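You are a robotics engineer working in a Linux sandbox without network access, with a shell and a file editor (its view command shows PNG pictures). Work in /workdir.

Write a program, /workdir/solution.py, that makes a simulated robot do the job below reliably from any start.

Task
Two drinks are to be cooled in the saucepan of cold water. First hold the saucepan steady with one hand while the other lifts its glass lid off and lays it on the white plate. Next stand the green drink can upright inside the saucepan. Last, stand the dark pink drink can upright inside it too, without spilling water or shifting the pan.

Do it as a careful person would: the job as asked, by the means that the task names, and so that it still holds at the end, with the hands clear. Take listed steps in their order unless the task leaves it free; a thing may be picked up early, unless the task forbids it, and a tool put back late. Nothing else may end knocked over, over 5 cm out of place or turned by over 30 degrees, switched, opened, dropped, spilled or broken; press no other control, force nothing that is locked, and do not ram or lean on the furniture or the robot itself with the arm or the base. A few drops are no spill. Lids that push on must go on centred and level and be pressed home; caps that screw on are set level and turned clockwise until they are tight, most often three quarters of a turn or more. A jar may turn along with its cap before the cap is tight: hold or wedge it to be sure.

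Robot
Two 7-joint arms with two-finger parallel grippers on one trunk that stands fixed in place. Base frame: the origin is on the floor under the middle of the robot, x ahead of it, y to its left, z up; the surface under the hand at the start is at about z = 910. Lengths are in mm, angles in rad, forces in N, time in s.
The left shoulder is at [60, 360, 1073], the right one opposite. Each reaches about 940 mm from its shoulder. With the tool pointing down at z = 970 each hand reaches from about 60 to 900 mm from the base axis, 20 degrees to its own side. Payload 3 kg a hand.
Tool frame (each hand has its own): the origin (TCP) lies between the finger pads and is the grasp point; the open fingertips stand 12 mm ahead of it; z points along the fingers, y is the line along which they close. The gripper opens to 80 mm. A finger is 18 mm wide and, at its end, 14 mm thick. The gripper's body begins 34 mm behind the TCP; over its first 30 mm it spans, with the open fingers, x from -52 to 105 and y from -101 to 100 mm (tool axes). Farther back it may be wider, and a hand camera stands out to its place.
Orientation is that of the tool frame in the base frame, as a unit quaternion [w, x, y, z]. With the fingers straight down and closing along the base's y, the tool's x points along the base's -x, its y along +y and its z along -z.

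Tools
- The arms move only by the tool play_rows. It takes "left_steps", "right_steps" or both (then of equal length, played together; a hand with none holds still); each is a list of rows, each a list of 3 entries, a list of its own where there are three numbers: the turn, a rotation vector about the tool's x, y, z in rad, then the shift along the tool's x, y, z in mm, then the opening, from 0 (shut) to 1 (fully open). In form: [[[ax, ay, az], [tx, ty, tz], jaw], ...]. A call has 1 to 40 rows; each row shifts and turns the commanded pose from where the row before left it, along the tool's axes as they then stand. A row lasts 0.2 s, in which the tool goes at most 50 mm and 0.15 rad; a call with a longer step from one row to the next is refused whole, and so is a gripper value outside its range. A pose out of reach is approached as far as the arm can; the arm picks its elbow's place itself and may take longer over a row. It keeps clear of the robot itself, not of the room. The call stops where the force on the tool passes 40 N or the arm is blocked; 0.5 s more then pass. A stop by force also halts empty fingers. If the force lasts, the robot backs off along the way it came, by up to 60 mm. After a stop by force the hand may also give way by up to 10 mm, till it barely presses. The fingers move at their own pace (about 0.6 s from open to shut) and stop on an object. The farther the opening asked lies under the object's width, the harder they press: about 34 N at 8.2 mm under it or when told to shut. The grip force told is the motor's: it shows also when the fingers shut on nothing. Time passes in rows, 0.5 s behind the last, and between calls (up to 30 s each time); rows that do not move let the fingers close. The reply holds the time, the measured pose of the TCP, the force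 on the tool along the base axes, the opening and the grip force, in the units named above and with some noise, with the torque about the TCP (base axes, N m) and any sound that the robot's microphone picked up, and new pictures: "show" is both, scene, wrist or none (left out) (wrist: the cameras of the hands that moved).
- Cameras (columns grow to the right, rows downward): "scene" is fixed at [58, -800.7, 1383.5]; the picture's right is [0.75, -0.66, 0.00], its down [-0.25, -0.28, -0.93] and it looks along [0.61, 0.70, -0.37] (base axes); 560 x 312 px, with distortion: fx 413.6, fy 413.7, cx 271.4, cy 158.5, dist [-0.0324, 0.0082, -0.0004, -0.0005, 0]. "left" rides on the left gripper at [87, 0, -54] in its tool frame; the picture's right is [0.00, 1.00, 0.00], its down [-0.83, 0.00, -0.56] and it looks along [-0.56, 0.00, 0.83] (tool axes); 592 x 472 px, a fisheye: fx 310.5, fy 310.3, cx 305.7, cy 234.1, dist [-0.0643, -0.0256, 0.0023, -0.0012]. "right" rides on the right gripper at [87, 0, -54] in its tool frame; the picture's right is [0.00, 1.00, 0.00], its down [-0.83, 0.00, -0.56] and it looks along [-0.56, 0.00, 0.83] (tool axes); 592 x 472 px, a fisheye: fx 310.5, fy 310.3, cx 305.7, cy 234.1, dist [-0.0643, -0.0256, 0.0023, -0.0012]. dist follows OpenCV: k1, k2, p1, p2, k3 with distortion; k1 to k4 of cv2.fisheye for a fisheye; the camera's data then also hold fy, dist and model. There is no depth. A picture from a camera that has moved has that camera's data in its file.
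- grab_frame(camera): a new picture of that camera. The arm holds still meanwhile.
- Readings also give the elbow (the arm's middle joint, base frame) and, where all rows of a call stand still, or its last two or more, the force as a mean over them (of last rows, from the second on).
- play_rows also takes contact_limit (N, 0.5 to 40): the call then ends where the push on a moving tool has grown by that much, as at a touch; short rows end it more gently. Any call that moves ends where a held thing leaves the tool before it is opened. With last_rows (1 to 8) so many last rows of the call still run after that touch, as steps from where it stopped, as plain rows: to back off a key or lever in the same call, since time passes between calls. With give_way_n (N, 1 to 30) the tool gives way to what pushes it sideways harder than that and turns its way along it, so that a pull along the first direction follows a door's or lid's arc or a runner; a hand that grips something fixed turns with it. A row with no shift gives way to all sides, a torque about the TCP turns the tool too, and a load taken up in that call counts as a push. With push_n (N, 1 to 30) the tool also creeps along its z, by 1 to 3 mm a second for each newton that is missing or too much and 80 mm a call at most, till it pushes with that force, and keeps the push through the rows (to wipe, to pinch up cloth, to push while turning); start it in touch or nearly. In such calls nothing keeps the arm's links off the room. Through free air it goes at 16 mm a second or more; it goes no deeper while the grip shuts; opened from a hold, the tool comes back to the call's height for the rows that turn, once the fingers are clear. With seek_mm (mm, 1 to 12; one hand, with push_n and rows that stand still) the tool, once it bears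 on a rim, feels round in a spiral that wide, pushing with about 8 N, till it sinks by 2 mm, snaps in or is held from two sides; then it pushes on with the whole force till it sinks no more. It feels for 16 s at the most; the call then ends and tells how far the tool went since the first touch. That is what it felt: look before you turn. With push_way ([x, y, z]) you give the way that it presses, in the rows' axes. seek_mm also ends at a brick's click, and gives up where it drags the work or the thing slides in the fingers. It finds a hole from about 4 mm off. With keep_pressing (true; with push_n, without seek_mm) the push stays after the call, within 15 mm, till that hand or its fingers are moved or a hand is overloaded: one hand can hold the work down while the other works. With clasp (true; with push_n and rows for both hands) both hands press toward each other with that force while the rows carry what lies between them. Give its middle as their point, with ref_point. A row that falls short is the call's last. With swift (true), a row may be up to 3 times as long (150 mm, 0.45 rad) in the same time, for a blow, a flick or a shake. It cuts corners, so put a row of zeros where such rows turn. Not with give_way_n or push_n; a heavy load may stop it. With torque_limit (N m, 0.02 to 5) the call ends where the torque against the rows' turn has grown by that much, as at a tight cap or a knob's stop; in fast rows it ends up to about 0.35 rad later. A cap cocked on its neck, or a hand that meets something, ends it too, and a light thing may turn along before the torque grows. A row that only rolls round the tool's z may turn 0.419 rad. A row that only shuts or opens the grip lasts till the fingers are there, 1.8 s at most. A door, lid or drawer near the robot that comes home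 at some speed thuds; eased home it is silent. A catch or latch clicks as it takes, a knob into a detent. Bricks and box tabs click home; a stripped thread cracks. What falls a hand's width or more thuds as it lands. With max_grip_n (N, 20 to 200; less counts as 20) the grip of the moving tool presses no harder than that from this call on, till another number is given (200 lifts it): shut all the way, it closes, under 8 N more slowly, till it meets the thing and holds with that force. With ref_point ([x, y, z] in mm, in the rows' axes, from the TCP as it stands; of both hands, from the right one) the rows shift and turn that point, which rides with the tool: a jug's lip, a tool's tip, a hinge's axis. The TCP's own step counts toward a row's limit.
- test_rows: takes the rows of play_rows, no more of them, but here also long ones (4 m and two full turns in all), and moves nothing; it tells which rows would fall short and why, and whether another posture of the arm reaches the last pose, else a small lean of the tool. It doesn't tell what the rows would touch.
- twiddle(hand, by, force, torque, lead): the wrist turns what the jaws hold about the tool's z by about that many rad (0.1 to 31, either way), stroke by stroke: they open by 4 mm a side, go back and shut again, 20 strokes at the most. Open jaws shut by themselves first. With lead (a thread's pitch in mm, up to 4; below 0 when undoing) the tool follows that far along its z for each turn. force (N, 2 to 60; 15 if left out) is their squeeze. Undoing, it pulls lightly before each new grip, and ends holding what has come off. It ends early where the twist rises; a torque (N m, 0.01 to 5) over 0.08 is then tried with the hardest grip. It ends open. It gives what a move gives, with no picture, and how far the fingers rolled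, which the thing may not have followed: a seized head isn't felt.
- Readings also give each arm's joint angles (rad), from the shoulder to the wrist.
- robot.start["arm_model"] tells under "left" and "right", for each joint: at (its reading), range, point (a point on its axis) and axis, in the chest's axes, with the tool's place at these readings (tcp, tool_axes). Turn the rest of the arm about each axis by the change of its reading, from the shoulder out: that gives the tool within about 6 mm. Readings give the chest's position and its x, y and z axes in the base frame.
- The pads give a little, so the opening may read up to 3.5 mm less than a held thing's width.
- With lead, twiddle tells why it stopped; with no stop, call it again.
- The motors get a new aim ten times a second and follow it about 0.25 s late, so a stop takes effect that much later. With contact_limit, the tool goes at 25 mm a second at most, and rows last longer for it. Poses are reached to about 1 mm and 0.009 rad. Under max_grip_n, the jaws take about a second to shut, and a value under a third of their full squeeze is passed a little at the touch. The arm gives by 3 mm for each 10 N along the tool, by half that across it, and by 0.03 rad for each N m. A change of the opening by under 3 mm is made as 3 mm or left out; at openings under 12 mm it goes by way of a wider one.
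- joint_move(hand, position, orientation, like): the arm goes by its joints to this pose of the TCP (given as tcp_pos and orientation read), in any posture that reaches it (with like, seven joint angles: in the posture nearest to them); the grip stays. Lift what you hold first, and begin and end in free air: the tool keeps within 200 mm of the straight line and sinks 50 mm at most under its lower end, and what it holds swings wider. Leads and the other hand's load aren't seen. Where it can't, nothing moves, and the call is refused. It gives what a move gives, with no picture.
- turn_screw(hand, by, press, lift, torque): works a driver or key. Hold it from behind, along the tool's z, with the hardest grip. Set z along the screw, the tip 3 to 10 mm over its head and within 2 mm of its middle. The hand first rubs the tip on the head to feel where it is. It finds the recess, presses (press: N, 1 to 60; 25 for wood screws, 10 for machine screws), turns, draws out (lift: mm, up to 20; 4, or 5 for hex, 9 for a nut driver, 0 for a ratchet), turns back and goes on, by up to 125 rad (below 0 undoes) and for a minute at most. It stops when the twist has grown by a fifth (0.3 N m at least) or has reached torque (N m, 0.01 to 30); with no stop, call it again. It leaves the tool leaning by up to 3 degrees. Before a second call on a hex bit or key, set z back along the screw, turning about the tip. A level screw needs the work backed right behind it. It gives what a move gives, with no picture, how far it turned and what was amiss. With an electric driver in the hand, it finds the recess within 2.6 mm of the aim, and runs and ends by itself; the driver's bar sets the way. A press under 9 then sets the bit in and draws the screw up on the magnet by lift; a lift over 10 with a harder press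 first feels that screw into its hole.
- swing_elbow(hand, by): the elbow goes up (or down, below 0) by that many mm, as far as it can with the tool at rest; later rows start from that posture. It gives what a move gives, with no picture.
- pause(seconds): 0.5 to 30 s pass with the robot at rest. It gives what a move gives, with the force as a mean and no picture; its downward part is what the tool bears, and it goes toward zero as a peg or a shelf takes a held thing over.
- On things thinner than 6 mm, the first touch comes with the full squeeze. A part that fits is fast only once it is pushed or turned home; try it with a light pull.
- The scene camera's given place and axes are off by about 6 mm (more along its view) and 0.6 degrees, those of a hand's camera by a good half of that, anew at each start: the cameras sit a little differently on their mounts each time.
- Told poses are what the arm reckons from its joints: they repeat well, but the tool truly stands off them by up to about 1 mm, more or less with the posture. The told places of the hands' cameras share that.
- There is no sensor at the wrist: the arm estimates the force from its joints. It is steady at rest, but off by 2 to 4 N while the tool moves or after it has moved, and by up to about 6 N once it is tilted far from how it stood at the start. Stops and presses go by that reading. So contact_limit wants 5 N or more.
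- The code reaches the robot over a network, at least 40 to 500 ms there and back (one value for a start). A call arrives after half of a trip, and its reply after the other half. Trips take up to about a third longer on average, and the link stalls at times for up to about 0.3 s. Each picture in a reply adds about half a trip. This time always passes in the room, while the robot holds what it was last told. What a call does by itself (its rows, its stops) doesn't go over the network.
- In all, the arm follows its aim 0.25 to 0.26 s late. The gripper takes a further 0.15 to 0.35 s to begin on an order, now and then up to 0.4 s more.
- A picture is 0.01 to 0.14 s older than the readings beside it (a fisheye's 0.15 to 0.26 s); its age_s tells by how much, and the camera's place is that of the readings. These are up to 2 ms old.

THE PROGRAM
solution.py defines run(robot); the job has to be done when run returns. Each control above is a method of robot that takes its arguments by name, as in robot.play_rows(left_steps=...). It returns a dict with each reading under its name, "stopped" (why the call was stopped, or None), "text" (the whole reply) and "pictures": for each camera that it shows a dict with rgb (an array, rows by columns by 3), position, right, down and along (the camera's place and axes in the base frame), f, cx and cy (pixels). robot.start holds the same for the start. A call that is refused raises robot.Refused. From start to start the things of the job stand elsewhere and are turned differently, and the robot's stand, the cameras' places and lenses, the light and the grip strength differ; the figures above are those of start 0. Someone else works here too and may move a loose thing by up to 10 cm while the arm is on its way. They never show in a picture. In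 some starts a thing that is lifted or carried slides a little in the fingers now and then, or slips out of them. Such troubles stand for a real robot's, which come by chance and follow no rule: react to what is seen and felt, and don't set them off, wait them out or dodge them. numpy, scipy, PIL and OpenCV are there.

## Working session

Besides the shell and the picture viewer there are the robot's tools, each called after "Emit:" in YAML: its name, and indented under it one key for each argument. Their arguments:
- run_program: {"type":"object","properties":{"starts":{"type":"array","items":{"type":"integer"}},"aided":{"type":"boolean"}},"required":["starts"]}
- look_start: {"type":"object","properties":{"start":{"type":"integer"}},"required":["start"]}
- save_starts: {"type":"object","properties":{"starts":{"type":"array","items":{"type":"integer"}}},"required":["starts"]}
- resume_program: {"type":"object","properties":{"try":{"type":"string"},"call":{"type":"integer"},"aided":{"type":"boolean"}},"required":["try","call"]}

Start 0 reads:
time_s: 0.0
left_tcp_pos: [559.5, 97.0, 1246.2]
left_orientation: [0.0, 0.0, 1.0, 0.0]
left_contact_force: [0.0, 0.0, 0.0]
left_wrist_torque: [0.0, 0.0, 0.0]
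left_width: 80.1
left_grasp_force: 0.0
left_joint angles: [0.407, 0.023, 0.079, 1.59, -0.002, 1.529, 0.485]
left_elbow: [139.0, 319.1, 1387.1]
right_tcp_pos: [489.8, -252.9, 1244.0]
right_orientation: [0.0, 0.0, 1.0, 0.0]
right_contact_force: [0.0, 0.0, 0.0]
right_wrist_torque: [0.0, 0.0, 0.0]
right_width: 80.1
right_grasp_force: 0.0
right_joint angles: [0.127, -0.363, 0.094, 2.009, 0.033, 1.496, 0.215]
right_elbow: [24.1, -357.1, 1398.0]
chest position: [-0.0, 0.1, 1073.1]
chest axes: [[1.0, 0.0004, 0.0], [-0.0004, 1.0, 0.0], [0.0, 0.0, 1.0]]
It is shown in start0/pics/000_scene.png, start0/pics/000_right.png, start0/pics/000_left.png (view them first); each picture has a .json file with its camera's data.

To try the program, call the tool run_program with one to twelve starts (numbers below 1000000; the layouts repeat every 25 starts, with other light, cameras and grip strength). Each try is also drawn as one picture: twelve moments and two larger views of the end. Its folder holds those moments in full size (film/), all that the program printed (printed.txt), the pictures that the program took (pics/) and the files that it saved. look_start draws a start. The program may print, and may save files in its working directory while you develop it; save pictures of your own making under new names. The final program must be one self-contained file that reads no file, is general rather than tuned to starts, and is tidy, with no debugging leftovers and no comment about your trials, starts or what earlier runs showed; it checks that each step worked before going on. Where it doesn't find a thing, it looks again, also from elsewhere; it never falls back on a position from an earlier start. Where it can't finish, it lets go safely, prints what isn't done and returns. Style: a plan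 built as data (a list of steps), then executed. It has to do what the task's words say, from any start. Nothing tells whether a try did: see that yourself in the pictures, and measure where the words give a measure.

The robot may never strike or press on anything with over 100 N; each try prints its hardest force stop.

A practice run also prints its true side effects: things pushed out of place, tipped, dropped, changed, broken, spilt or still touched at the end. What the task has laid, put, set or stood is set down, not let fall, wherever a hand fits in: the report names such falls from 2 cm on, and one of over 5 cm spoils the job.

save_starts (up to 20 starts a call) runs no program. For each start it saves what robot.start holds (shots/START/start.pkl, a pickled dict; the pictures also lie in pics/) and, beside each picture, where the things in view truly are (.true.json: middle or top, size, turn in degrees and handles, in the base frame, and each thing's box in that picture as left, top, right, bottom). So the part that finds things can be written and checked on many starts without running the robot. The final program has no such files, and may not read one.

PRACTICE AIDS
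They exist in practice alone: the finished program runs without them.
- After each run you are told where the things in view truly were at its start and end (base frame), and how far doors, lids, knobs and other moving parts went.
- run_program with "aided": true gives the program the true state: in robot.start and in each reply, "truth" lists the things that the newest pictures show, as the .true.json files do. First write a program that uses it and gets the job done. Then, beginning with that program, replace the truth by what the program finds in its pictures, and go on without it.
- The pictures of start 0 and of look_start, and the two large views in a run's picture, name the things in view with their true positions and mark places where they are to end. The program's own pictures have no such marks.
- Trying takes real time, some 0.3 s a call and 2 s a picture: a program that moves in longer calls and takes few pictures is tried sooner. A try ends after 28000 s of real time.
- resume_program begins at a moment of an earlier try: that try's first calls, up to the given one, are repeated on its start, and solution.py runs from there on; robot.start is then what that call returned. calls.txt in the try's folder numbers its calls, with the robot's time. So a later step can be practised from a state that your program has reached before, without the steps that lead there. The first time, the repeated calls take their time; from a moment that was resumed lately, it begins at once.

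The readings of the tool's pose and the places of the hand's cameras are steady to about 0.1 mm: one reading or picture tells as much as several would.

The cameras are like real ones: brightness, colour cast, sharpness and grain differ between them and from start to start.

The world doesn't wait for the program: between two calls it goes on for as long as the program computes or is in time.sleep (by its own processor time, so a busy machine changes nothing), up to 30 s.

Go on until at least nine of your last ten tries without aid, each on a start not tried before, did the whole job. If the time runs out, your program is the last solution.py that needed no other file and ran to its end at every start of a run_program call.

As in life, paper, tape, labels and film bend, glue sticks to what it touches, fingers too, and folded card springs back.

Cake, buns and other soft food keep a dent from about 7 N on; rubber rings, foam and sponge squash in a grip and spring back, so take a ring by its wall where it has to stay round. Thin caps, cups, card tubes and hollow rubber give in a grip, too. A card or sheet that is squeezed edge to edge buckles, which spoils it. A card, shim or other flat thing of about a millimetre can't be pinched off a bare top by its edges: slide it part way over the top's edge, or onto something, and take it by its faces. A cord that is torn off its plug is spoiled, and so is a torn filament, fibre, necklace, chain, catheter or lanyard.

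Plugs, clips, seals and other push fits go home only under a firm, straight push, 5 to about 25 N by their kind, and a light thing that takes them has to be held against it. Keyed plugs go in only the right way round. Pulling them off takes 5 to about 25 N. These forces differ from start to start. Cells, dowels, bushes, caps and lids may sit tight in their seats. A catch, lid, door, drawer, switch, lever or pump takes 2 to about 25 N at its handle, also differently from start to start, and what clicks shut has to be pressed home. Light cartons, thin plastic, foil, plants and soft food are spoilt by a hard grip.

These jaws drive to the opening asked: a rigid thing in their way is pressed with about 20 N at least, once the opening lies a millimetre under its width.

```bash
cd /workdir; ls -laR . | head -50; cat start0/pics/*.json; nproc; python3 -c "import cv2, scipy, numpy; print(cv2.__version__, scipy.__version__, numpy.__version__)"
```

```text
.:
total 16
drwxr-xr-x  4 agent agent 4096 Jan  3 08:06 .
drwxr-xr-x 22 root  root  4096 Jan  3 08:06 ..
drwxr-xr-x  2 agent agent 4096 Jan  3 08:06 pics
drwxr-xr-x  3 agent agent 4096 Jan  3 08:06 start0

./pics:
total 8
drwxr-xr-x 2 agent agent 4096 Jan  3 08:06 .
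drwxr-xr-x 4 agent agent 4096 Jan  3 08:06 ..

./start0:
total 12
drwxr-xr-x 3 agent agent 4096 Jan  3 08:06 .
drwxr-xr-x 4 agent agent 4096 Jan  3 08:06 ..
drwxr-xr-x 2 agent agent 4096 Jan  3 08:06 pics

./start0/pics:
total 1044
drwxr-xr-x 2 agent agent   4096 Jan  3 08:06 .
drwxr-xr-x 3 agent agent   4096 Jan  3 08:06 ..
-rw-r--r-- 1 agent agent    272 Jan  1  1970 000_left.json
-rw-r--r-- 1 agent agent 343105 Jan  1  1970 000_left.png
-rw-r--r-- 1 agent agent    274 Jan  1  1970 000_right.json
-rw-r--r-- 1 agent agent 422103 Jan  1  1970 000_right.png
-rw-r--r-- 1 agent agent    275 Jan  1  1970 000_scene.json
-rw-r--r-- 1 agent agent 275606 Jan  1  1970 000_scene.png
{"position": [473.8, 97.1, 1300.2], "right": [-0.0005, 1.0, -0.0008], "down": [0.8271, 0.0009, 0.5621], "along": [0.5621, -0.0003, -0.8271], "f": 310.5, "cx": 305.7, "cy": 234.1, "fy": 310.3, "dist": [-0.0643, -0.0256, 0.0023, -0.0012], "model": "fisheye", "age_s": 0.187}{"position": [403.3, -252.4, 1298.0], "right": [-0.0002, 1.0, -0.0013], "down": [0.8267, 0.0008, 0.5627], "along": [0.5627, -0.0009, -0.8267], "f": 310.5, "cx": 305.7, "cy": 234.1, "fy": 310.3, "dist": [-0.0643, -0.0256, 0.0023, -0.0012], "model": "fisheye", "age_s": 0.221}{"position": [58.0, -800.7, 1383.5], "right": [0.7496, -0.6618, 0.0], "down": [-0.2475, -0.2804, -0.9274], "along": [0.6138, 0.6952, -0.374], "f": 413.6, "cx": 271.4, "cy": 158.5, "fy": 413.7, "dist": [-0.0324, 0.0082, -0.0004, -0.0005, 0], "model": "radial", "age_s": 0.062}2
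4.12.0 1.16.1 2.3.5
```

View /workdir/start0/pics/000_scene.png

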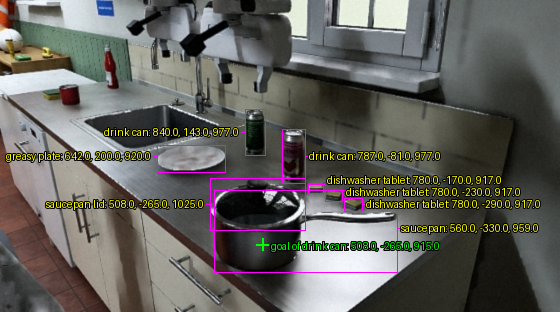

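View /workdir/start0/pics/000_right.png

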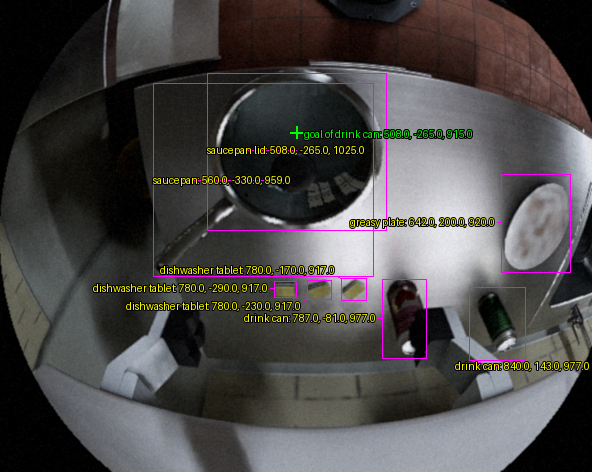

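View /workdir/start0/pics/000_left.png

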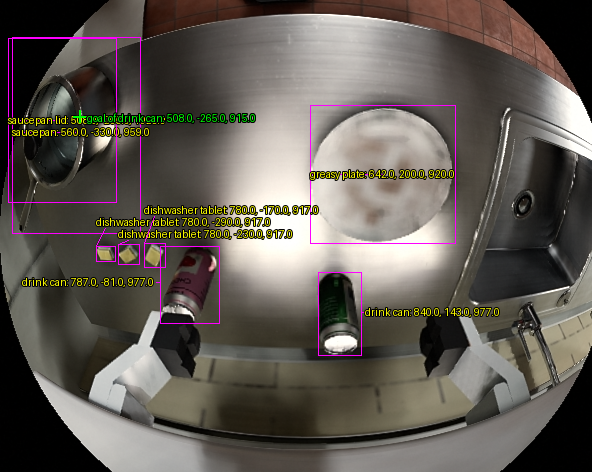

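Emit:
save_starts:
  starts: [0,1,2,3,4,5,6,7,8,9,10,11,12,13,14,15,16,17,18,19]

```text
shots/0: start.pkl, pics/000_scene.true.json, pics/000_right.true.json, pics/000_left.true.json
shots/1: start.pkl, pics/000_scene.true.json, pics/000_right.true.json, pics/000_left.true.json
shots/2: start.pkl, pics/000_scene.true.json, pics/000_right.true.json, pics/000_left.true.json
shots/3: start.pkl, pics/000_scene.true.json, pics/000_right.true.json, pics/000_left.true.json
shots/4: start.pkl, pics/000_scene.true.json, pics/000_right.true.json, pics/000_left.true.json
shots/5: start.pkl, pics/000_scene.true.json, pics/000_right.true.json, pics/000_left.true.json
shots/6: start.pkl, pics/000_scene.true.json, pics/000_right.true.json, pics/000_left.true.json
shots/7: start.pkl, pics/000_scene.true.json, pics/000_right.true.json, pics/000_left.true.json
shots/8: start.pkl, pics/000_scene.true.json, pics/000_right.true.json, pics/000_left.true.json
shots/9: start.pkl, pics/000_scene.true.json, pics/000_right.true.json, pics/000_left.true.json
shots/10: start.pkl, pics/000_scene.true.json, pics/000_right.true.json, pics/000_left.true.json
shots/11: start.pkl, pics/000_scene.true.json, pics/000_right.true.json, pics/000_left.true.json
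shots/12: start.pkl, pics/000_scene.true.json, pics/000_right.true.json, pics/000_left.true.json
shots/13: start.pkl, pics/000_scene.true.json, pics/000_right.true.json, pics/000_left.true.json
shots/14: start.pkl, pics/000_scene.true.json, pics/000_right.true.json, pics/000_left.true.json
shots/15: start.pkl, pics/000_scene.true.json, pics/000_right.true.json, pics/000_left.true.json
shots/16: start.pkl, pics/000_scene.true.json, pics/000_right.true.json, pics/000_left.true.json
shots/17: start.pkl, pics/000_scene.true.json, pics/000_right.true.json, pics/000_left.true.json
shots/18: start.pkl, pics/000_scene.true.json, pics/000_right.true.json, pics/000_left.true.json
shots/19: start.pkl, pics/000_scene.true.json, pics/000_right.true.json, pics/000_left.true.json
```

```bash
cd /workdir; ls -R shots/0; cat shots/0/pics/000_scene.true.json; echo; python3 -c "
import pickle
d=pickle.load(open('shots/0/start.pkl','rb'))
for k,v in d.items():
    if k=='pictures':
        for c,p in v.items(): print(c,{a:(b if a!='rgb' else b.shape) for a,b in p.items()})
    else: print(k,repr(v))
"
```

```text
shots/0:
pics
start.pkl

shots/0/pics:
000_left.json
000_left.png
000_left.true.json
000_right.json
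000_right.png
000_right.true.json
000_scene.json
000_scene.png
000_scene.true.json
{"time_s": 0.0, "things": [{"name": "saucepan", "centre": [560.0, -330.0, 959.0], "size": [344.0, 178.0, 97.0], "yaw": -52.0, "tilt": 0, "foot_top_z": [910.0, 1007.0], "handles": [[627.0, -416.0, 995.0]], "box": [214, 190, 397, 272]}, {"name": "saucepan lid", "centre": [508.0, -265.0, 1025.0], "size": [180.0, 180.0, 58.0], "yaw": -52.0, "tilt": 0, "foot_top_z": [996.0, 1055.0], "handles": [[508.0, -265.0, 1049.0]], "box": [210, 178, 305, 230]}, {"name": "greasy plate", "centre": [642.0, 200.0, 920.0], "size": [200.0, 197.0, 20.0], "yaw": 168.0, "tilt": 0, "foot_top_z": [910.0, 930.0], "box": [157, 145, 225, 172]}, {"name": "drink can", "centre": [840.0, 143.0, 977.0], "size": [58.0, 58.0, 134.0], "yaw": 81.0, "tilt": 0, "foot_top_z": [910.0, 1044.0], "box": [245, 109, 265, 155]}, {"name": "saucepan", "top": [508.0, -265.0, 915.0], "size": [122.0, 122.0], "yaw": -52.0}, {"name": "drink can", "centre": [787.0, -81.0, 977.0], "size": [58.0, 58.0, 134.0], "yaw": -69.0, "tilt": 0, "foot_top_z": [910.0, 1044.0], "box": [282, 129, 305, 183]}, {"name": "dishwasher tablet", "centre": [780.0, -230.0, 917.0], "size": [36.0, 26.0, 15.0], "yaw": 115.0, "tilt": 0, "foot_top_z": [910.0, 925.0], "box": [325, 190, 342, 201]}, {"name": "dishwasher tablet", "centre": [780.0, -290.0, 917.0], "size": [36.0, 26.0, 15.0], "yaw": 90.0, "tilt": 0, "foot_top_z": [910.0, 925.0], "box": [344, 198, 362, 211]}, {"name": "dishwasher tablet", "centre": [780.0, -170.0, 917.0], "size": [36.0, 26.0, 15.0], "yaw": 140.0, "tilt": 0, "foot_top_z": [910.0, 925.0], "box": [308, 184, 323, 193]}]}
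stopped None
text 'time_s: 0.0\nleft_tcp_pos: [559.5, 97.0, 1246.2]\nleft_orientation: [0.0, 0.0, 1.0, 0.0]\nleft_contact_force: [0.0, 0.0, 0.0]\nleft_wrist_torque: [0.0, 0.0, 0.0]\nleft_width: 80.1\nleft_grasp_force: 0.0\nleft_joint angles: [0.407, 0.023, 0.079, 1.59, -0.002, 1.529, 0.485]\nleft_elbow: [139.0, 319.1, 1387.1]\nright_tcp_pos: [489.8, -252.9, 1244.0]\nright_orientation: [0.0, 0.0, 1.0, 0.0]\nright_contact_force: [0.0, 0.0, 0.0]\nright_wrist_torque: [0.0, 0.0, 0.0]\nright_width: 80.1\nright_grasp_force: 0.0\nright_joint angles: [0.127, -0.363, 0.094, 2.009, 0.033, 1.496, 0.215]\nright_elbow: [24.1, -357.1, 1398.0]\nchest position: [-0.0, 0.1, 1073.1]\nchest axes: [[1.0, 0.0004, 0.0], [-0.0004, 1.0, 0.0], [0.0, 0.0, 1.0]]'
time_s 0.0
left_tcp_pos [559.5, 97.0, 1246.2]
left_orientation [0.0, 0.0, 1.0, 0.0]
left_contact_force [0.0, 0.0, 0.0]
left_wrist_torque [0.0, 0.0, 0.0]
left_width 80.1
left_grasp_force 0.0
left_joint angles [0.407, 0.023, 0.079, 1.59, -0.002, 1.529, 0.485]
left_elbow [139.0, 319.1, 1387.1]
right_tcp_pos [489.8, -252.9, 1244.0]
right_orientation [0.0, 0.0, 1.0, 0.0]
right_contact_force [0.0, 0.0, 0.0]
right_wrist_torque [0.0, 0.0, 0.0]
right_width 80.1
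right_grasp_force 0.0
right_joint angles [0.127, -0.363, 0.094, 2.009, 0.033, 1.496, 0.215]
right_elbow [24.1, -357.1, 1398.0]
chest position [-0.0, 0.1, 1073.1]
chest axes [[1.0, 0.0004, 0.0], [-0.0004, 1.0, 0.0], [0.0, 0.0, 1.0]]
scene {'position': array([  58. , -800.7, 1383.5]), 'right': array([ 0.7496, -0.6618,  0.    ]), 'down': array([-0.2475, -0.2804, -0.9274]), 'along': array([ 0.6138,  0.6952, -0.374 ]), 'f': 413.6, 'cx': 271.4, 'cy': 158.5, 'fy': 413.7, 'dist': array([-0.0324,  0.0082, -0.0004, -0.0005,  0.    ]), 'model': 'radial', 'age_s': 0.062, 'rgb': (312, 560, 3)}
right {'position': array([ 403.3, -252.4, 1298. ]), 'right': array([-2.0e-04,  1.0e+00, -1.3e-03]), 'down': array([8.267e-01, 8.000e-04, 5.627e-01]), 'along': array([ 0.5627, -0.0009, -0.8267]), 'f': 310.5, 'cx': 305.7, 'cy': 234.1, 'fy': 310.3, 'dist': array([-0.0643, -0.0256,  0.0023, -0.0012]), 'model': 'fisheye', 'age_s': 0.221, 'rgb': (472, 592, 3)}
left {'position': array([ 473.8,   97.1, 1300.2]), 'right': array([-5.e-04,  1.e+00, -8.e-04]), 'down': array([0.8271, 0.0009, 0.5621]), 'along': array([ 5.621e-01, -3.000e-04, -8.271e-01]), 'f': 310.5, 'cx': 305.7, 'cy': 234.1, 'fy': 310.3, 'dist': array([-0.0643, -0.0256,  0.0023, -0.0012]), 'model': 'fisheye', 'age_s': 0.187, 'rgb': (472, 592, 3)}
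arm_model {'left': {'at': [0.40684, 0.02269, 0.07889, 1.59017, -0.0014, 1.52926, 0.48538], 'range': [[-2.86234, 2.86234], [-1.72788, 1.72788], [-2.86234, 2.86234], [0.10472, 3.03687], [-2.86234, 2.86234], [-0.57596, 3.12414], [-3.64774, 2.07694]], 'point': [[60.0, 360.0, 0.0], [60.0, 360.0, 0.0], [66.6, 357.2, 315.9], [139.5, 318.6, 314.1], [481.9, 138.0, 380.4], [481.9, 138.0, 380.4], [559.7, 96.9, 273.3]], 'axis': [[0.0, 0.0, -1.0], [0.3957, 0.9184, 0.0], [-0.0209, 0.009, -0.9997], [0.4669, 0.8843, -0.0018], [-0.8835, 0.4666, 0.042], [0.467, 0.8843, -0.0003], [0.0005, 0.0001, 1.0]], 'slides': [False, False, False, False, False, False, False], 'tcp': [559.6, 96.9, 173.3], 'tool_axes': [[-1.0, 0.0005, 0.0005], [0.0005, 1.0, -0.0001], [-0.0005, -0.0001, -1.0]]}, 'right': {'at': [0.12811, -0.36355, 0.09407, 2.00818, 0.03316, 1.49575, 0.21415], 'range': [[-2.86234, 2.86234], [-1.72788, 1.72788], [-2.86234, 2.86234], [0.10472, 3.03687], [-2.86234, 2.86234], [-0.57596, 3.12414], [-3.64774, 2.07694]], 'point': [[60.0, -360.0, 0.0], [60.0, -360.0, 0.0], [-51.5, -374.4, 295.3], [23.7, -356.9, 324.6], [403.4, -271.7, 377.9], [403.4, -271.7, 377.9], [489.4, -253.1, 270.9]], 'axis': [[0.0, 0.0, 1.0], [-0.1278, 0.9918, 0.0], [-0.3527, -0.0455, 0.9346], [-0.2143, 0.9762, -0.0334], [0.9745, 0.2113, -0.0751], [-0.212, 0.9773, -0.0003], [-0.0001, -0.0004, -1.0]], 'slides': [False, False, False, False, False, False, False], 'tcp': [489.4, -253.1, 170.9], 'tool_axes': [[-1.0, 0.0006, 0.0001], [0.0006, 1.0, -0.0004], [-0.0001, -0.0004, -1.0]]}}
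```

```bash
cd /workdir; cat > summ.py <<'E'
import json,pickle,glob,sys
for s in range(20):
    d=pickle.load(open(f'shots/{s}/start.pkl','rb'))
    print('==',s,d['left_tcp_pos'],d['right_tcp_pos'],d['chest position'],d['pictures']['scene']['position'])
    seen={}
    for c in ['scene','left','right']:
        t=json.load(open(f'shots/{s}/pics/000_{c}.true.json'))
        t=t if isinstance(t,list) else t.get('things',t)
        for o in t:
            k=json.dumps({a:b for a,b in o.items() if 'box' not in a})
            seen.setdefault(k,[]).append(c[0])
    for k,v in sorted(seen.items()): print(k,''.join(v))
E
python3 summ.py | head -60
```

```text
== 0 [559.5, 97.0, 1246.2] [489.8, -252.9, 1244.0] [-0.0, 0.1, 1073.1] [  58.  -800.7 1383.5]
{"name": "dishwasher tablet", "centre": [780.0, -170.0, 917.0], "size": [36.0, 26.0, 15.0], "yaw": 140.0, "tilt": 0, "foot_top_z": [910.0, 925.0]} slr
{"name": "dishwasher tablet", "centre": [780.0, -230.0, 917.0], "size": [36.0, 26.0, 15.0], "yaw": 115.0, "tilt": 0, "foot_top_z": [910.0, 925.0]} slr
{"name": "dishwasher tablet", "centre": [780.0, -290.0, 917.0], "size": [36.0, 26.0, 15.0], "yaw": 90.0, "tilt": 0, "foot_top_z": [910.0, 925.0]} slr
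{"name": "drink can", "centre": [787.0, -81.0, 977.0], "size": [58.0, 58.0, 134.0], "yaw": -69.0, "tilt": 0, "foot_top_z": [910.0, 1044.0]} slr
{"name": "drink can", "centre": [840.0, 143.0, 977.0], "size": [58.0, 58.0, 134.0], "yaw": 81.0, "tilt": 0, "foot_top_z": [910.0, 1044.0]} slr
{"name": "greasy plate", "centre": [642.0, 200.0, 920.0], "size": [200.0, 197.0, 20.0], "yaw": 168.0, "tilt": 0, "foot_top_z": [910.0, 930.0]} slr
{"name": "saucepan lid", "centre": [508.0, -265.0, 1025.0], "size": [180.0, 180.0, 58.0], "yaw": -52.0, "tilt": 0, "foot_top_z": [996.0, 1055.0], "handles": [[508.0, -265.0, 1049.0]]} slr
{"name": "saucepan", "centre": [560.0, -330.0, 959.0], "size": [344.0, 178.0, 97.0], "yaw": -52.0, "tilt": 0, "foot_top_z": [910.0, 1007.0], "handles": [[627.0, -416.0, 995.0]]} slr
{"name": "saucepan", "top": [508.0, -265.0, 915.0], "size": [122.0, 122.0], "yaw": -52.0} slr
== 1 [624.1, 290.7, 1230.8] [550.9, -189.9, 1222.6] [-0.3, 0.2, 1073.1] [  49.9 1098.2 1341.6]
{"name": "dishwasher tablet", "centre": [730.0, -121.0, 917.0], "size": [36.0, 26.0, 15.0], "yaw": 140.0, "tilt": 0, "foot_top_z": [910.0, 925.0]} slr
{"name": "dishwasher tablet", "centre": [730.0, -181.0, 917.0], "size": [36.0, 26.0, 15.0], "yaw": 115.0, "tilt": 0, "foot_top_z": [910.0, 925.0]} slr
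{"name": "dishwasher tablet", "centre": [730.0, -241.0, 917.0], "size": [36.0, 26.0, 15.0], "yaw": 90.0, "tilt": 0, "foot_top_z": [910.0, 925.0]} slr
{"name": "drink can", "centre": [786.0, 210.0, 977.0], "size": [58.0, 58.0, 134.0], "yaw": -131.0, "tilt": 0, "foot_top_z": [910.0, 1044.0]} slr
{"name": "drink can", "centre": [855.0, 75.0, 977.0], "size": [58.0, 58.0, 134.0], "yaw": 2.0, "tilt": 0, "foot_top_z": [910.0, 1044.0]} slr
{"name": "greasy plate", "centre": [564.0, 270.0, 920.0], "size": [200.0, 197.0, 20.0], "yaw": -8.0, "tilt": 0, "foot_top_z": [910.0, 930.0]} slr
{"name": "saucepan lid", "centre": [448.0, -58.0, 1025.0], "size": [180.0, 180.0, 58.0], "yaw": -94.0, "tilt": 0, "foot_top_z": [996.0, 1055.0], "handles": [[448.0, -58.0, 1049.0]]} slr
{"name": "saucepan", "centre": [442.0, -141.0, 959.0], "size": [344.0, 178.0, 97.0], "yaw": -94.0, "tilt": 0, "foot_top_z": [910.0, 1007.0], "handles": [[435.0, -250.0, 995.0]]} slr
{"name": "saucepan", "top": [448.0, -58.0, 915.0], "size": [122.0, 122.0], "yaw": -94.0} slr
== 2 [653.9, 214.8, 1195.9] [610.6, -250.1, 1250.1] [-0.0, -0.0, 1072.9] [ 137.9  665.2 1263.3]
{"name": "dishwasher tablet", "centre": [630.0, -320.0, 917.0], "size": [36.0, 26.0, 15.0], "yaw": 140.0, "tilt": 0, "foot_top_z": [910.0, 925.0]} slr
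{"name": "dishwasher tablet", "centre": [630.0, -380.0, 917.0], "size": [36.0, 26.0, 15.0], "yaw": 115.0, "tilt": 0, "foot_top_z": [910.0, 925.0]} slr
{"name": "dishwasher tablet", "centre": [630.0, -440.0, 917.0], "size": [36.0, 26.0, 15.0], "yaw": 90.0, "tilt": 0, "foot_top_z": [910.0, 925.0]} slr
{"name": "drink can", "centre": [718.0, -55.0, 977.0], "size": [58.0, 58.0, 134.0], "yaw": 175.0, "tilt": 0, "foot_top_z": [910.0, 1044.0]} slr
{"name": "drink can", "centre": [826.0, 98.0, 977.0], "size": [58.0, 58.0, 134.0], "yaw": 108.0, "tilt": 0, "foot_top_z": [910.0, 1044.0]} slr
{"name": "greasy plate", "centre": [557.0, 152.0, 920.0], "size": [200.0, 197.0, 20.0], "yaw": -171.0, "tilt": 0, "foot_top_z": [910.0, 930.0]} slr
{"name": "saucepan lid", "centre": [412.0, -126.0, 1025.0], "size": [180.0, 180.0, 58.0], "yaw": -89.0, "tilt": 0, "foot_top_z": [996.0, 1055.0], "handles": [[412.0, -126.0, 1049.0]]} slr
{"name": "saucepan", "centre": [413.0, -209.0, 959.0], "size": [344.0, 178.0, 97.0], "yaw": -89.0, "tilt": 0, "foot_top_z": [910.0, 1007.0], "handles": [[414.0, -318.0, 995.0]]} slr
{"name": "saucepan", "top": [412.0, -126.0, 915.0], "size": [122.0, 122.0], "yaw": -89.0} slr
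{"name": "tap lever", "centre": [820.0, 445.0, 982.0], "handles": [[820.0, 439.0, 1048.0]], "moves": "turns", "axis": [0.0, -1.0, 0.0], "pivot": [820.0, 458.0, 962.0], "now": -0.0, "shut_open": [0.0, 40.0]} slr
{"name": "tap spout", "centre": [742.0, 504.0, 1182.0], "handles": [[630.0, 504.0, 1146.0]], "moves": "turns", "axis": [0.0, 0.0, 1.0], "pivot": [820.0, 504.0, 1002.0], "now": 0.0, "shut_open": [0.0, 60.0]} slr
== 3 [488.0, 200.1, 1246.9] [560.3, -220.5, 1292.0] [0.1, -0.0, 1073.2] [ 895.8  677.1 1381. ]
{"name": "dishwasher tablet", "centre": [730.0, -121.0, 917.0], "size": [36.0, 26.0, 15.0], "yaw": 140.0, "tilt": 0, "foot_top_z": [910.0, 925.0]} slr
{"name": "dishwasher tablet", "centre": [730.0, -181.0, 917.0], "size": [36.0, 26.0, 15.0], "yaw": 115.0, "tilt": 0, "foot_top_z": [910.0, 925.0]} slr
{"name": "dishwasher tablet", "centre": [730.0, -241.0, 917.0], "size": [36.0, 26.0, 15.0], "yaw": 90.0, "tilt": 0, "foot_top_z": [910.0, 925.0]} slr
{"name": "drink can", "centre": [677.0, 193.0, 977.0], "size": [58.0, 58.0, 134.0], "yaw": 59.0, "tilt": 0, "foot_top_z": [910.0, 1044.0]} slr
{"name": "drink can", "centre": [696.0, 76.0, 977.0], "size": [58.0, 58.0, 134.0], "yaw": 93.0, "tilt": 0, "foot_top_z": [910.0, 1044.0]} slr
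{"name": "greasy plate", "centre": [492.0, 218.0, 920.0], "size": [200.0, 197.0, 20.0], "yaw": 116.0, "tilt": 0, "foot_top_z": [910.0, 930.0]} slr
{"name": "saucepan lid", "centre": [437.0, -70.0, 1025.0], "size": [180.0, 180.0, 58.0], "yaw": -167.0, "tilt": 0, "foot_top_z": [996.0, 1055.0], "handles": [[437.0, -70.0, 1049.0]]} slr
{"name": "saucepan", "centre": [356.0, -88.0, 959.0], "size": [344.0, 178.0, 97.0], "yaw": -167.0, "tilt": 0, "foot_top_z": [910.0, 1007.0], "handles": [[249.0, -113.0, 995.0]]} slr
{"name": "saucepan", "top": [437.0, -70.0, 915.0], "size": [122.0, 122.0], "yaw": -167.0} slr
== 4 [515.8, 53.8, 1292.2] [408.2, -334.4, 1261.2] [0.2, -0.2, 1072.9] [-107.2 -693.7 1238.8]
{"name": "drink can", "centre": [784.0, 7.0, 977.0], "size": [58.0, 58.0, 134.0], "yaw": 113.0, "tilt": 0, "foot_top_z": [910.0, 1044.0]} slr
{"name": "drink can", "centre": [926.0, -21.0, 977.0], "size": [58.0, 58.0, 134.0], "yaw": 176.0, "tilt": 0, "foot_top_z": [910.0, 1044.0]} slr
{"name": "greasy plate", "centre": [499.0, 18.0, 920.0], "size": [200.0, 197.0, 20.0], "yaw": -108.0, "tilt": 0, "foot_top_z": [910.0, 930.0]} slr
{"name": "saucepan lid", "centre": [519.0, -259.0, 1025.0], "size": [180.0, 180.0, 58.0], "yaw": -90.0, "tilt": 0, "foot_top_z": [996.0, 1055.0], "handles": [[519.0, -259.0, 1049.0]]} slr
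{"name": "saucepan", "centre": [518.0, -342.0, 959.0], "size": [344.0, 178.0, 97.0], "yaw": -90.0, "tilt": 0, "foot_top_z": [910.0, 1007.0], "handles": [[518.0, -451.0, 995.0]]} slr
{"name": "saucepan", "top": [519.0, -259.0, 915.0], "size": [122.0, 122.0], "yaw": -90.0} slr
== 5 [497.4, 148.3, 1191.0] [470.4, -233.5, 1268.3] [0.0, -0.1, 1072.7] [  71.9 -643.9 1445.5]
{"name": "dishwasher tablet", "centre": [730.0, -170.0, 917.0], "size": [36.0, 26.0, 15.0], "yaw": 140.0, "tilt": 0, "foot_top_z": [910.0, 925.0]} slr
{"name": "dishwasher tablet", "centre": [730.0, -230.0, 917.0], "size": [36.0, 26.0, 15.0], "yaw": 115.0, "tilt": 0, "foot_top_z": [910.0, 925.0]} slr
{"name": "dishwasher tablet", "centre": [730.0, -290.0, 917.0], "size": [36.0, 26.0, 15.0], "yaw": 90.0, "tilt": 0, "foot_top_z": [910.0, 925.0]} slr
{"name": "drink can", "centre": [737.0, 260.0, 977.0], "size": [58.0, 58.0, 134.0], "yaw": 63.0, "tilt": 0, "foot_top_z": [910.0, 1044.0]} slr
{"name": "drink can", "centre": [892.0, -49.0, 977.0], "size": [58.0, 58.0, 134.0], "yaw": 5.0, "tilt": 0, "foot_top_z": [910.0, 1044.0]} slr
{"name": "greasy plate", "centre": [489.0, 122.0, 920.0], "size": [200.0, 197.0, 20.0], "yaw": 101.0, "tilt": 0, "foot_top_z": [910.0, 930.0]} slr
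{"name": "saucepan lid", "centre": [586.0, -315.0, 1025.0], "size": [180.0, 180.0, 58.0], "yaw": -180.0, "tilt": 0, "foot_top_z": [996.0, 1055.0], "handles": [[586.0, -315.0, 1048.0]]} slr
{"name": "saucepan", "centre": [503.0, -315.0, 959.0], "size": [344.0, 178.0, 97.0], "yaw": -180.0, "tilt": 0, "foot_top_z": [910.0, 1007.0], "handles": [[394.0, -316.0, 995.0]]} slr
{"name": "saucepan", "top": [586.0, -315.0, 915.0], "size": [122.0, 122.0], "yaw": -180.0} slr
== 6 [542.2, 133.9, 1275.7] [601.3, -332.0, 1290.9] [0.1, -0.2, 1073.0] [  44.8 -736.1 1321. ]Traceback (most recent call last):
  File "/workdir/summ.py", line 12, in <module>
    for k,v in sorted(seen.items()): print(k,''.join(v))
                                     ~~~~~^^^^^^^^^^^^^^
BrokenPipeError: [Errno 32] Broken pipe
```

```bash
cd /workdir; cat > summ.py <<'E'
import json,pickle,glob,sys
import numpy as np, cv2
for s in range(20):
    d=pickle.load(open(f'shots/{s}/start.pkl','rb'))
    seen={}
    for c in ['scene','left','right']:
        t=json.load(open(f'shots/{s}/pics/000_{c}.true.json'))['things']
        for o in t:
            k=json.dumps({a:b for a,b in o.items() if 'box' not in a})
            seen.setdefault(k,[]).append(c[0])
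    out=[]
    for k,v in sorted(seen.items()):
        o=json.loads(k)
        if 'centre' not in o or o['name']=='saucepan': continue
        out.append(f"{o['name'][-6:]}{[int(x) for x in o['centre']]}{int(o['yaw']) if 'lid' in o['name'] else ''}{'' if len(v)==3 else ''.join(v)}" + (str([int(x) for x in o['size']]) if 'size' in o and o['size'] not in ([36,26,15],[58,58,134],[200,197,20],[180,180,58]) else ''))
    print(s,' '.join(out))
    print('     ',[(c,p['rgb'].shape,p['f'],p['model']) for c,p in d['pictures'].items()], d['pictures']['scene']['position'], d['left_orientation'])
for g in range(5):
    rows=[]
    for s in range(g*4,g*4+4):
        d=pickle.load(open(f'shots/{s}/start.pkl','rb'))
        ims=[]
        for c in ['scene','right','left']:
            im=d['pictures'][c]['rgb'][:,:,::-1]
            can=np.zeros((472,592,3),np.uint8); can[:im.shape[0],:im.shape[1]]=im
            cv2.putText(can,f'{s} {c}',(5,460),0,0.7,(0,255,255),2)
            ims.append(can)
        rows.append(np.hstack(ims))
    cv2.imwrite(f'pics/g{g}.png',np.vstack(rows))
E
python3 summ.py
```

```text
0 tablet[780, -170, 917] tablet[780, -230, 917] tablet[780, -290, 917] nk can[787, -81, 977] nk can[840, 143, 977]  plate[642, 200, 920] an lid[508, -265, 1025]-52
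      [('scene', (312, 560, 3), 413.6, 'radial'), ('right', (472, 592, 3), 310.5, 'fisheye'), ('left', (472, 592, 3), 310.5, 'fisheye')] [  58.  -800.7 1383.5] [0.0, 0.0, 1.0, 0.0]
1 tablet[730, -121, 917] tablet[730, -181, 917] tablet[730, -241, 917] nk can[786, 210, 977] nk can[855, 75, 977]  plate[564, 270, 920] an lid[448, -58, 1025]-94
      [('scene', (312, 560, 3), 413.6, 'radial'), ('right', (472, 592, 3), 310.5, 'fisheye'), ('left', (472, 592, 3), 310.5, 'fisheye')] [  49.9 1098.2 1341.6] [0.0, -0.002, 1.0, 0.0]
2 tablet[630, -320, 917] tablet[630, -380, 917] tablet[630, -440, 917] nk can[718, -55, 977] nk can[826, 98, 977]  plate[557, 152, 920] an lid[412, -126, 1025]-89  lever[820, 445, 982]  spout[742, 504, 1182]
      [('scene', (312, 560, 3), 369.4, 'radial'), ('right', (472, 592, 3), 310.5, 'fisheye'), ('left', (472, 592, 3), 310.5, 'fisheye')] [ 137.9  665.2 1263.3] [0.0, 0.0, 1.0, 0.0]
3 tablet[730, -121, 917] tablet[730, -181, 917] tablet[730, -241, 917] nk can[677, 193, 977] nk can[696, 76, 977]  plate[492, 218, 920] an lid[437, -70, 1025]-167
      [('scene', (312, 560, 3), 410.6, 'radial'), ('right', (472, 592, 3), 310.5, 'fisheye'), ('left', (472, 592, 3), 310.5, 'fisheye')] [ 895.8  677.1 1381. ] [0.001, 0.0, 1.0, 0.0]
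4 nk can[784, 7, 977] nk can[926, -21, 977]  plate[499, 18, 920] an lid[519, -259, 1025]-90
      [('scene', (312, 560, 3), 413.6, 'radial'), ('right', (472, 592, 3), 310.5, 'fisheye'), ('left', (472, 592, 3), 310.5, 'fisheye')] [-107.2 -693.7 1238.8] [0.001, 0.002, 1.0, 0.001]
5 tablet[730, -170, 917] tablet[730, -230, 917] tablet[730, -290, 917] nk can[737, 260, 977] nk can[892, -49, 977]  plate[489, 122, 920] an lid[586, -315, 1025]-180
      [('scene', (312, 560, 3), 350.1, 'radial'), ('right', (472, 592, 3), 310.5, 'fisheye'), ('left', (472, 592, 3), 310.5, 'fisheye')] [  71.9 -643.9 1445.5] [-0.001, -0.001, 1.0, 0.0]
6 tablet[730, -171, 917] tablet[730, -231, 917] tablet[730, -291, 917] nk can[772, -100, 977] nk can[847, 58, 977]  plate[626, 278, 920] an lid[544, -328, 1025]121
      [('scene', (312, 560, 3), 410.4, 'radial'), ('right', (472, 592, 3), 310.5, 'fisheye'), ('left', (472, 592, 3), 310.5, 'fisheye')] [  44.8 -736.1 1321. ] [0.001, 0.0, 1.0, 0.0]
7 tablet[780, -171, 917] tablet[780, -231, 917] tablet[780, -291, 917] nk can[775, 76, 977] nk can[961, -254, 977]  plate[576, 234, 920] an lid[462, -212, 1025]-26
      [('scene', (312, 560, 3), 413.6, 'radial'), ('right', (472, 592, 3), 310.5, 'fisheye'), ('left', (472, 592, 3), 310.5, 'fisheye')] [   5.7 -686.  1327. ] [0.0, 0.0, 1.0, 0.0]
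8 tablet[730, -171, 917] tablet[730, -231, 917] tablet[730, -291, 917] nk can[841, 233, 977] nk can[910, -168, 977]  plate[686, 278, 920] an lid[406, -172, 1025]18
      [('scene', (312, 560, 3), 389.9, 'radial'), ('right', (472, 592, 3), 310.5, 'fisheye'), ('left', (472, 592, 3), 310.5, 'fisheye')] [ 332.3 -773.  1462.9] [0.0, -0.001, 1.0, 0.0]
9 tablet[780, -121, 917] tablet[780, -181, 917] tablet[780, -241, 917] nk can[864, 35, 977] nk can[902, 368, 977]  plate[562, 263, 920] an lid[629, -189, 1025]-108
      [('scene', (312, 560, 3), 413.6, 'radial'), ('right', (472, 592, 3), 310.5, 'fisheye'), ('left', (472, 592, 3), 310.5, 'fisheye')] [ -15.9 -705.6 1286.1] [0.001, -0.001, 1.0, 0.0]
10 tablet[730, -120, 917] tablet[730, -180, 917] tablet[730, -240, 917] nk can[659, 106, 977] nk can[865, 74, 977]  plate[491, 316, 920] an lid[436, -167, 1025]165
      [('scene', (312, 560, 3), 401.6, 'radial'), ('right', (472, 592, 3), 310.5, 'fisheye'), ('left', (472, 592, 3), 310.5, 'fisheye')] [ 488.5  967.5 1267.6] [0.0, 0.0, 1.0, 0.0]
11 tablet[730, -220, 917] tablet[730, -280, 917] tablet[730, -340, 917] nk can[739, -126, 977] nk can[744, 36, 977]  plate[620, 223, 920] an lid[468, -22, 1025]-104
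      [('scene', (312, 560, 3), 379.0, 'radial'), ('right', (472, 592, 3), 310.5, 'fisheye'), ('left', (472, 592, 3), 310.5, 'fisheye')] [ 241.8  765.5 1230. ] [0.0, -0.001, 1.0, 0.0]
12 tablet[780, -121, 917] tablet[780, -181, 917] tablet[780, -241, 917] nk can[875, 260, 977] nk can[892, 62, 977]  plate[584, 344, 920] an lid[576, 113, 1025]-1
      [('scene', (312, 560, 3), 357.8, 'radial'), ('right', (472, 592, 3), 310.5, 'fisheye'), ('left', (472, 592, 3), 310.5, 'fisheye')] [ -20.7  632.9 1301.3] [0.0, 0.0, 1.0, 0.0]
13 tablet[830, -171, 917] tablet[830, -231, 917] tablet[830, -291, 917] nk can[801, 339, 977] nk can[833, -16, 977]  plate[631, 223, 920] an lid[509, -171, 1025]11
      [('scene', (312, 560, 3), 368.1, 'radial'), ('right', (472, 592, 3), 310.5, 'fisheye'), ('left', (472, 592, 3), 310.5, 'fisheye')] [ 370.2  810.3 1437.5] [0.0, 0.0, 1.0, 0.0]
14 tablet[730, -281, 917] tablet[730, -341, 917] nk can[718, -147, 977] nk can[891, -271, 977]  plate[673, 235, 920] an lid[557, -336, 1025]109
      [('scene', (312, 560, 3), 331.8, 'radial'), ('right', (472, 592, 3), 310.5, 'fisheye'), ('left', (472, 592, 3), 310.5, 'fisheye')] [ 234.3  728.7 1358.5] [0.0, 0.0, 1.0, 0.0]
15 tablet[730, -171, 917] tablet[730, -231, 917] tablet[730, -291, 917] nk can[882, -259, 977] nk can[901, 7, 977]  plate[777, 237, 920] an lid[439, -170, 1025]-176
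      [('scene', (312, 560, 3), 413.6, 'radial'), ('right', (472, 592, 3), 310.5, 'fisheye'), ('left', (472, 592, 3), 310.5, 'fisheye')] [  88.7  747.5 1346.3] [0.001, 0.0, 1.0, 0.001]
16 tablet[580, -171, 917] tablet[580, -231, 917] tablet[580, -291, 917] nk can[617, 85, 977] nk can[752, -90, 977]  plate[327, 238, 920] an lid[405, -159, 1025]141
      [('scene', (312, 560, 3), 405.2, 'radial'), ('right', (472, 592, 3), 310.5, 'fisheye'), ('left', (472, 592, 3), 310.5, 'fisheye')] [ 315.6  893.4 1235.1] [0.0, 0.0, 1.0, 0.0]
17 tablet[780, -221, 917] tablet[780, -281, 917] tablet[780, -341, 917] nk can[794, 18, 977] nk can[923, 152, 977]  plate[688, 203, 920] an lid[562, -274, 1025]-119
      [('scene', (312, 560, 3), 413.6, 'radial'), ('right', (472, 592, 3), 310.5, 'fisheye'), ('left', (472, 592, 3), 310.5, 'fisheye')] [ 418.  -988.5 1266.3] [0.001, 0.001, 1.0, 0.0]
18 tablet[780, -170, 917] tablet[780, -230, 917] tablet[780, -290, 917] nk can[770, 208, 977] nk can[884, -73, 977]  plate[570, 169, 920] an lid[474, -215, 1025]164
      [('scene', (312, 560, 3), 405.5, 'radial'), ('right', (472, 592, 3), 310.5, 'fisheye'), ('left', (472, 592, 3), 310.5, 'fisheye')] [ 427.6 -840.8 1344.9] [0.0, 0.0, 1.0, 0.0]
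19 tablet[630, -120, 917] tablet[630, -180, 917] tablet[630, -240, 917] nk can[778, 231, 977] nk can[779, -1, 977]  plate[466, 260, 920] an lid[457, -176, 1025]148
      [('scene', (312, 560, 3), 413.6, 'radial'), ('right', (472, 592, 3), 310.5, 'fisheye'), ('left', (472, 592, 3), 310.5, 'fisheye')] [  40.4 1132.3 1330.4] [0.0, 0.0, 1.0, 0.0]
```

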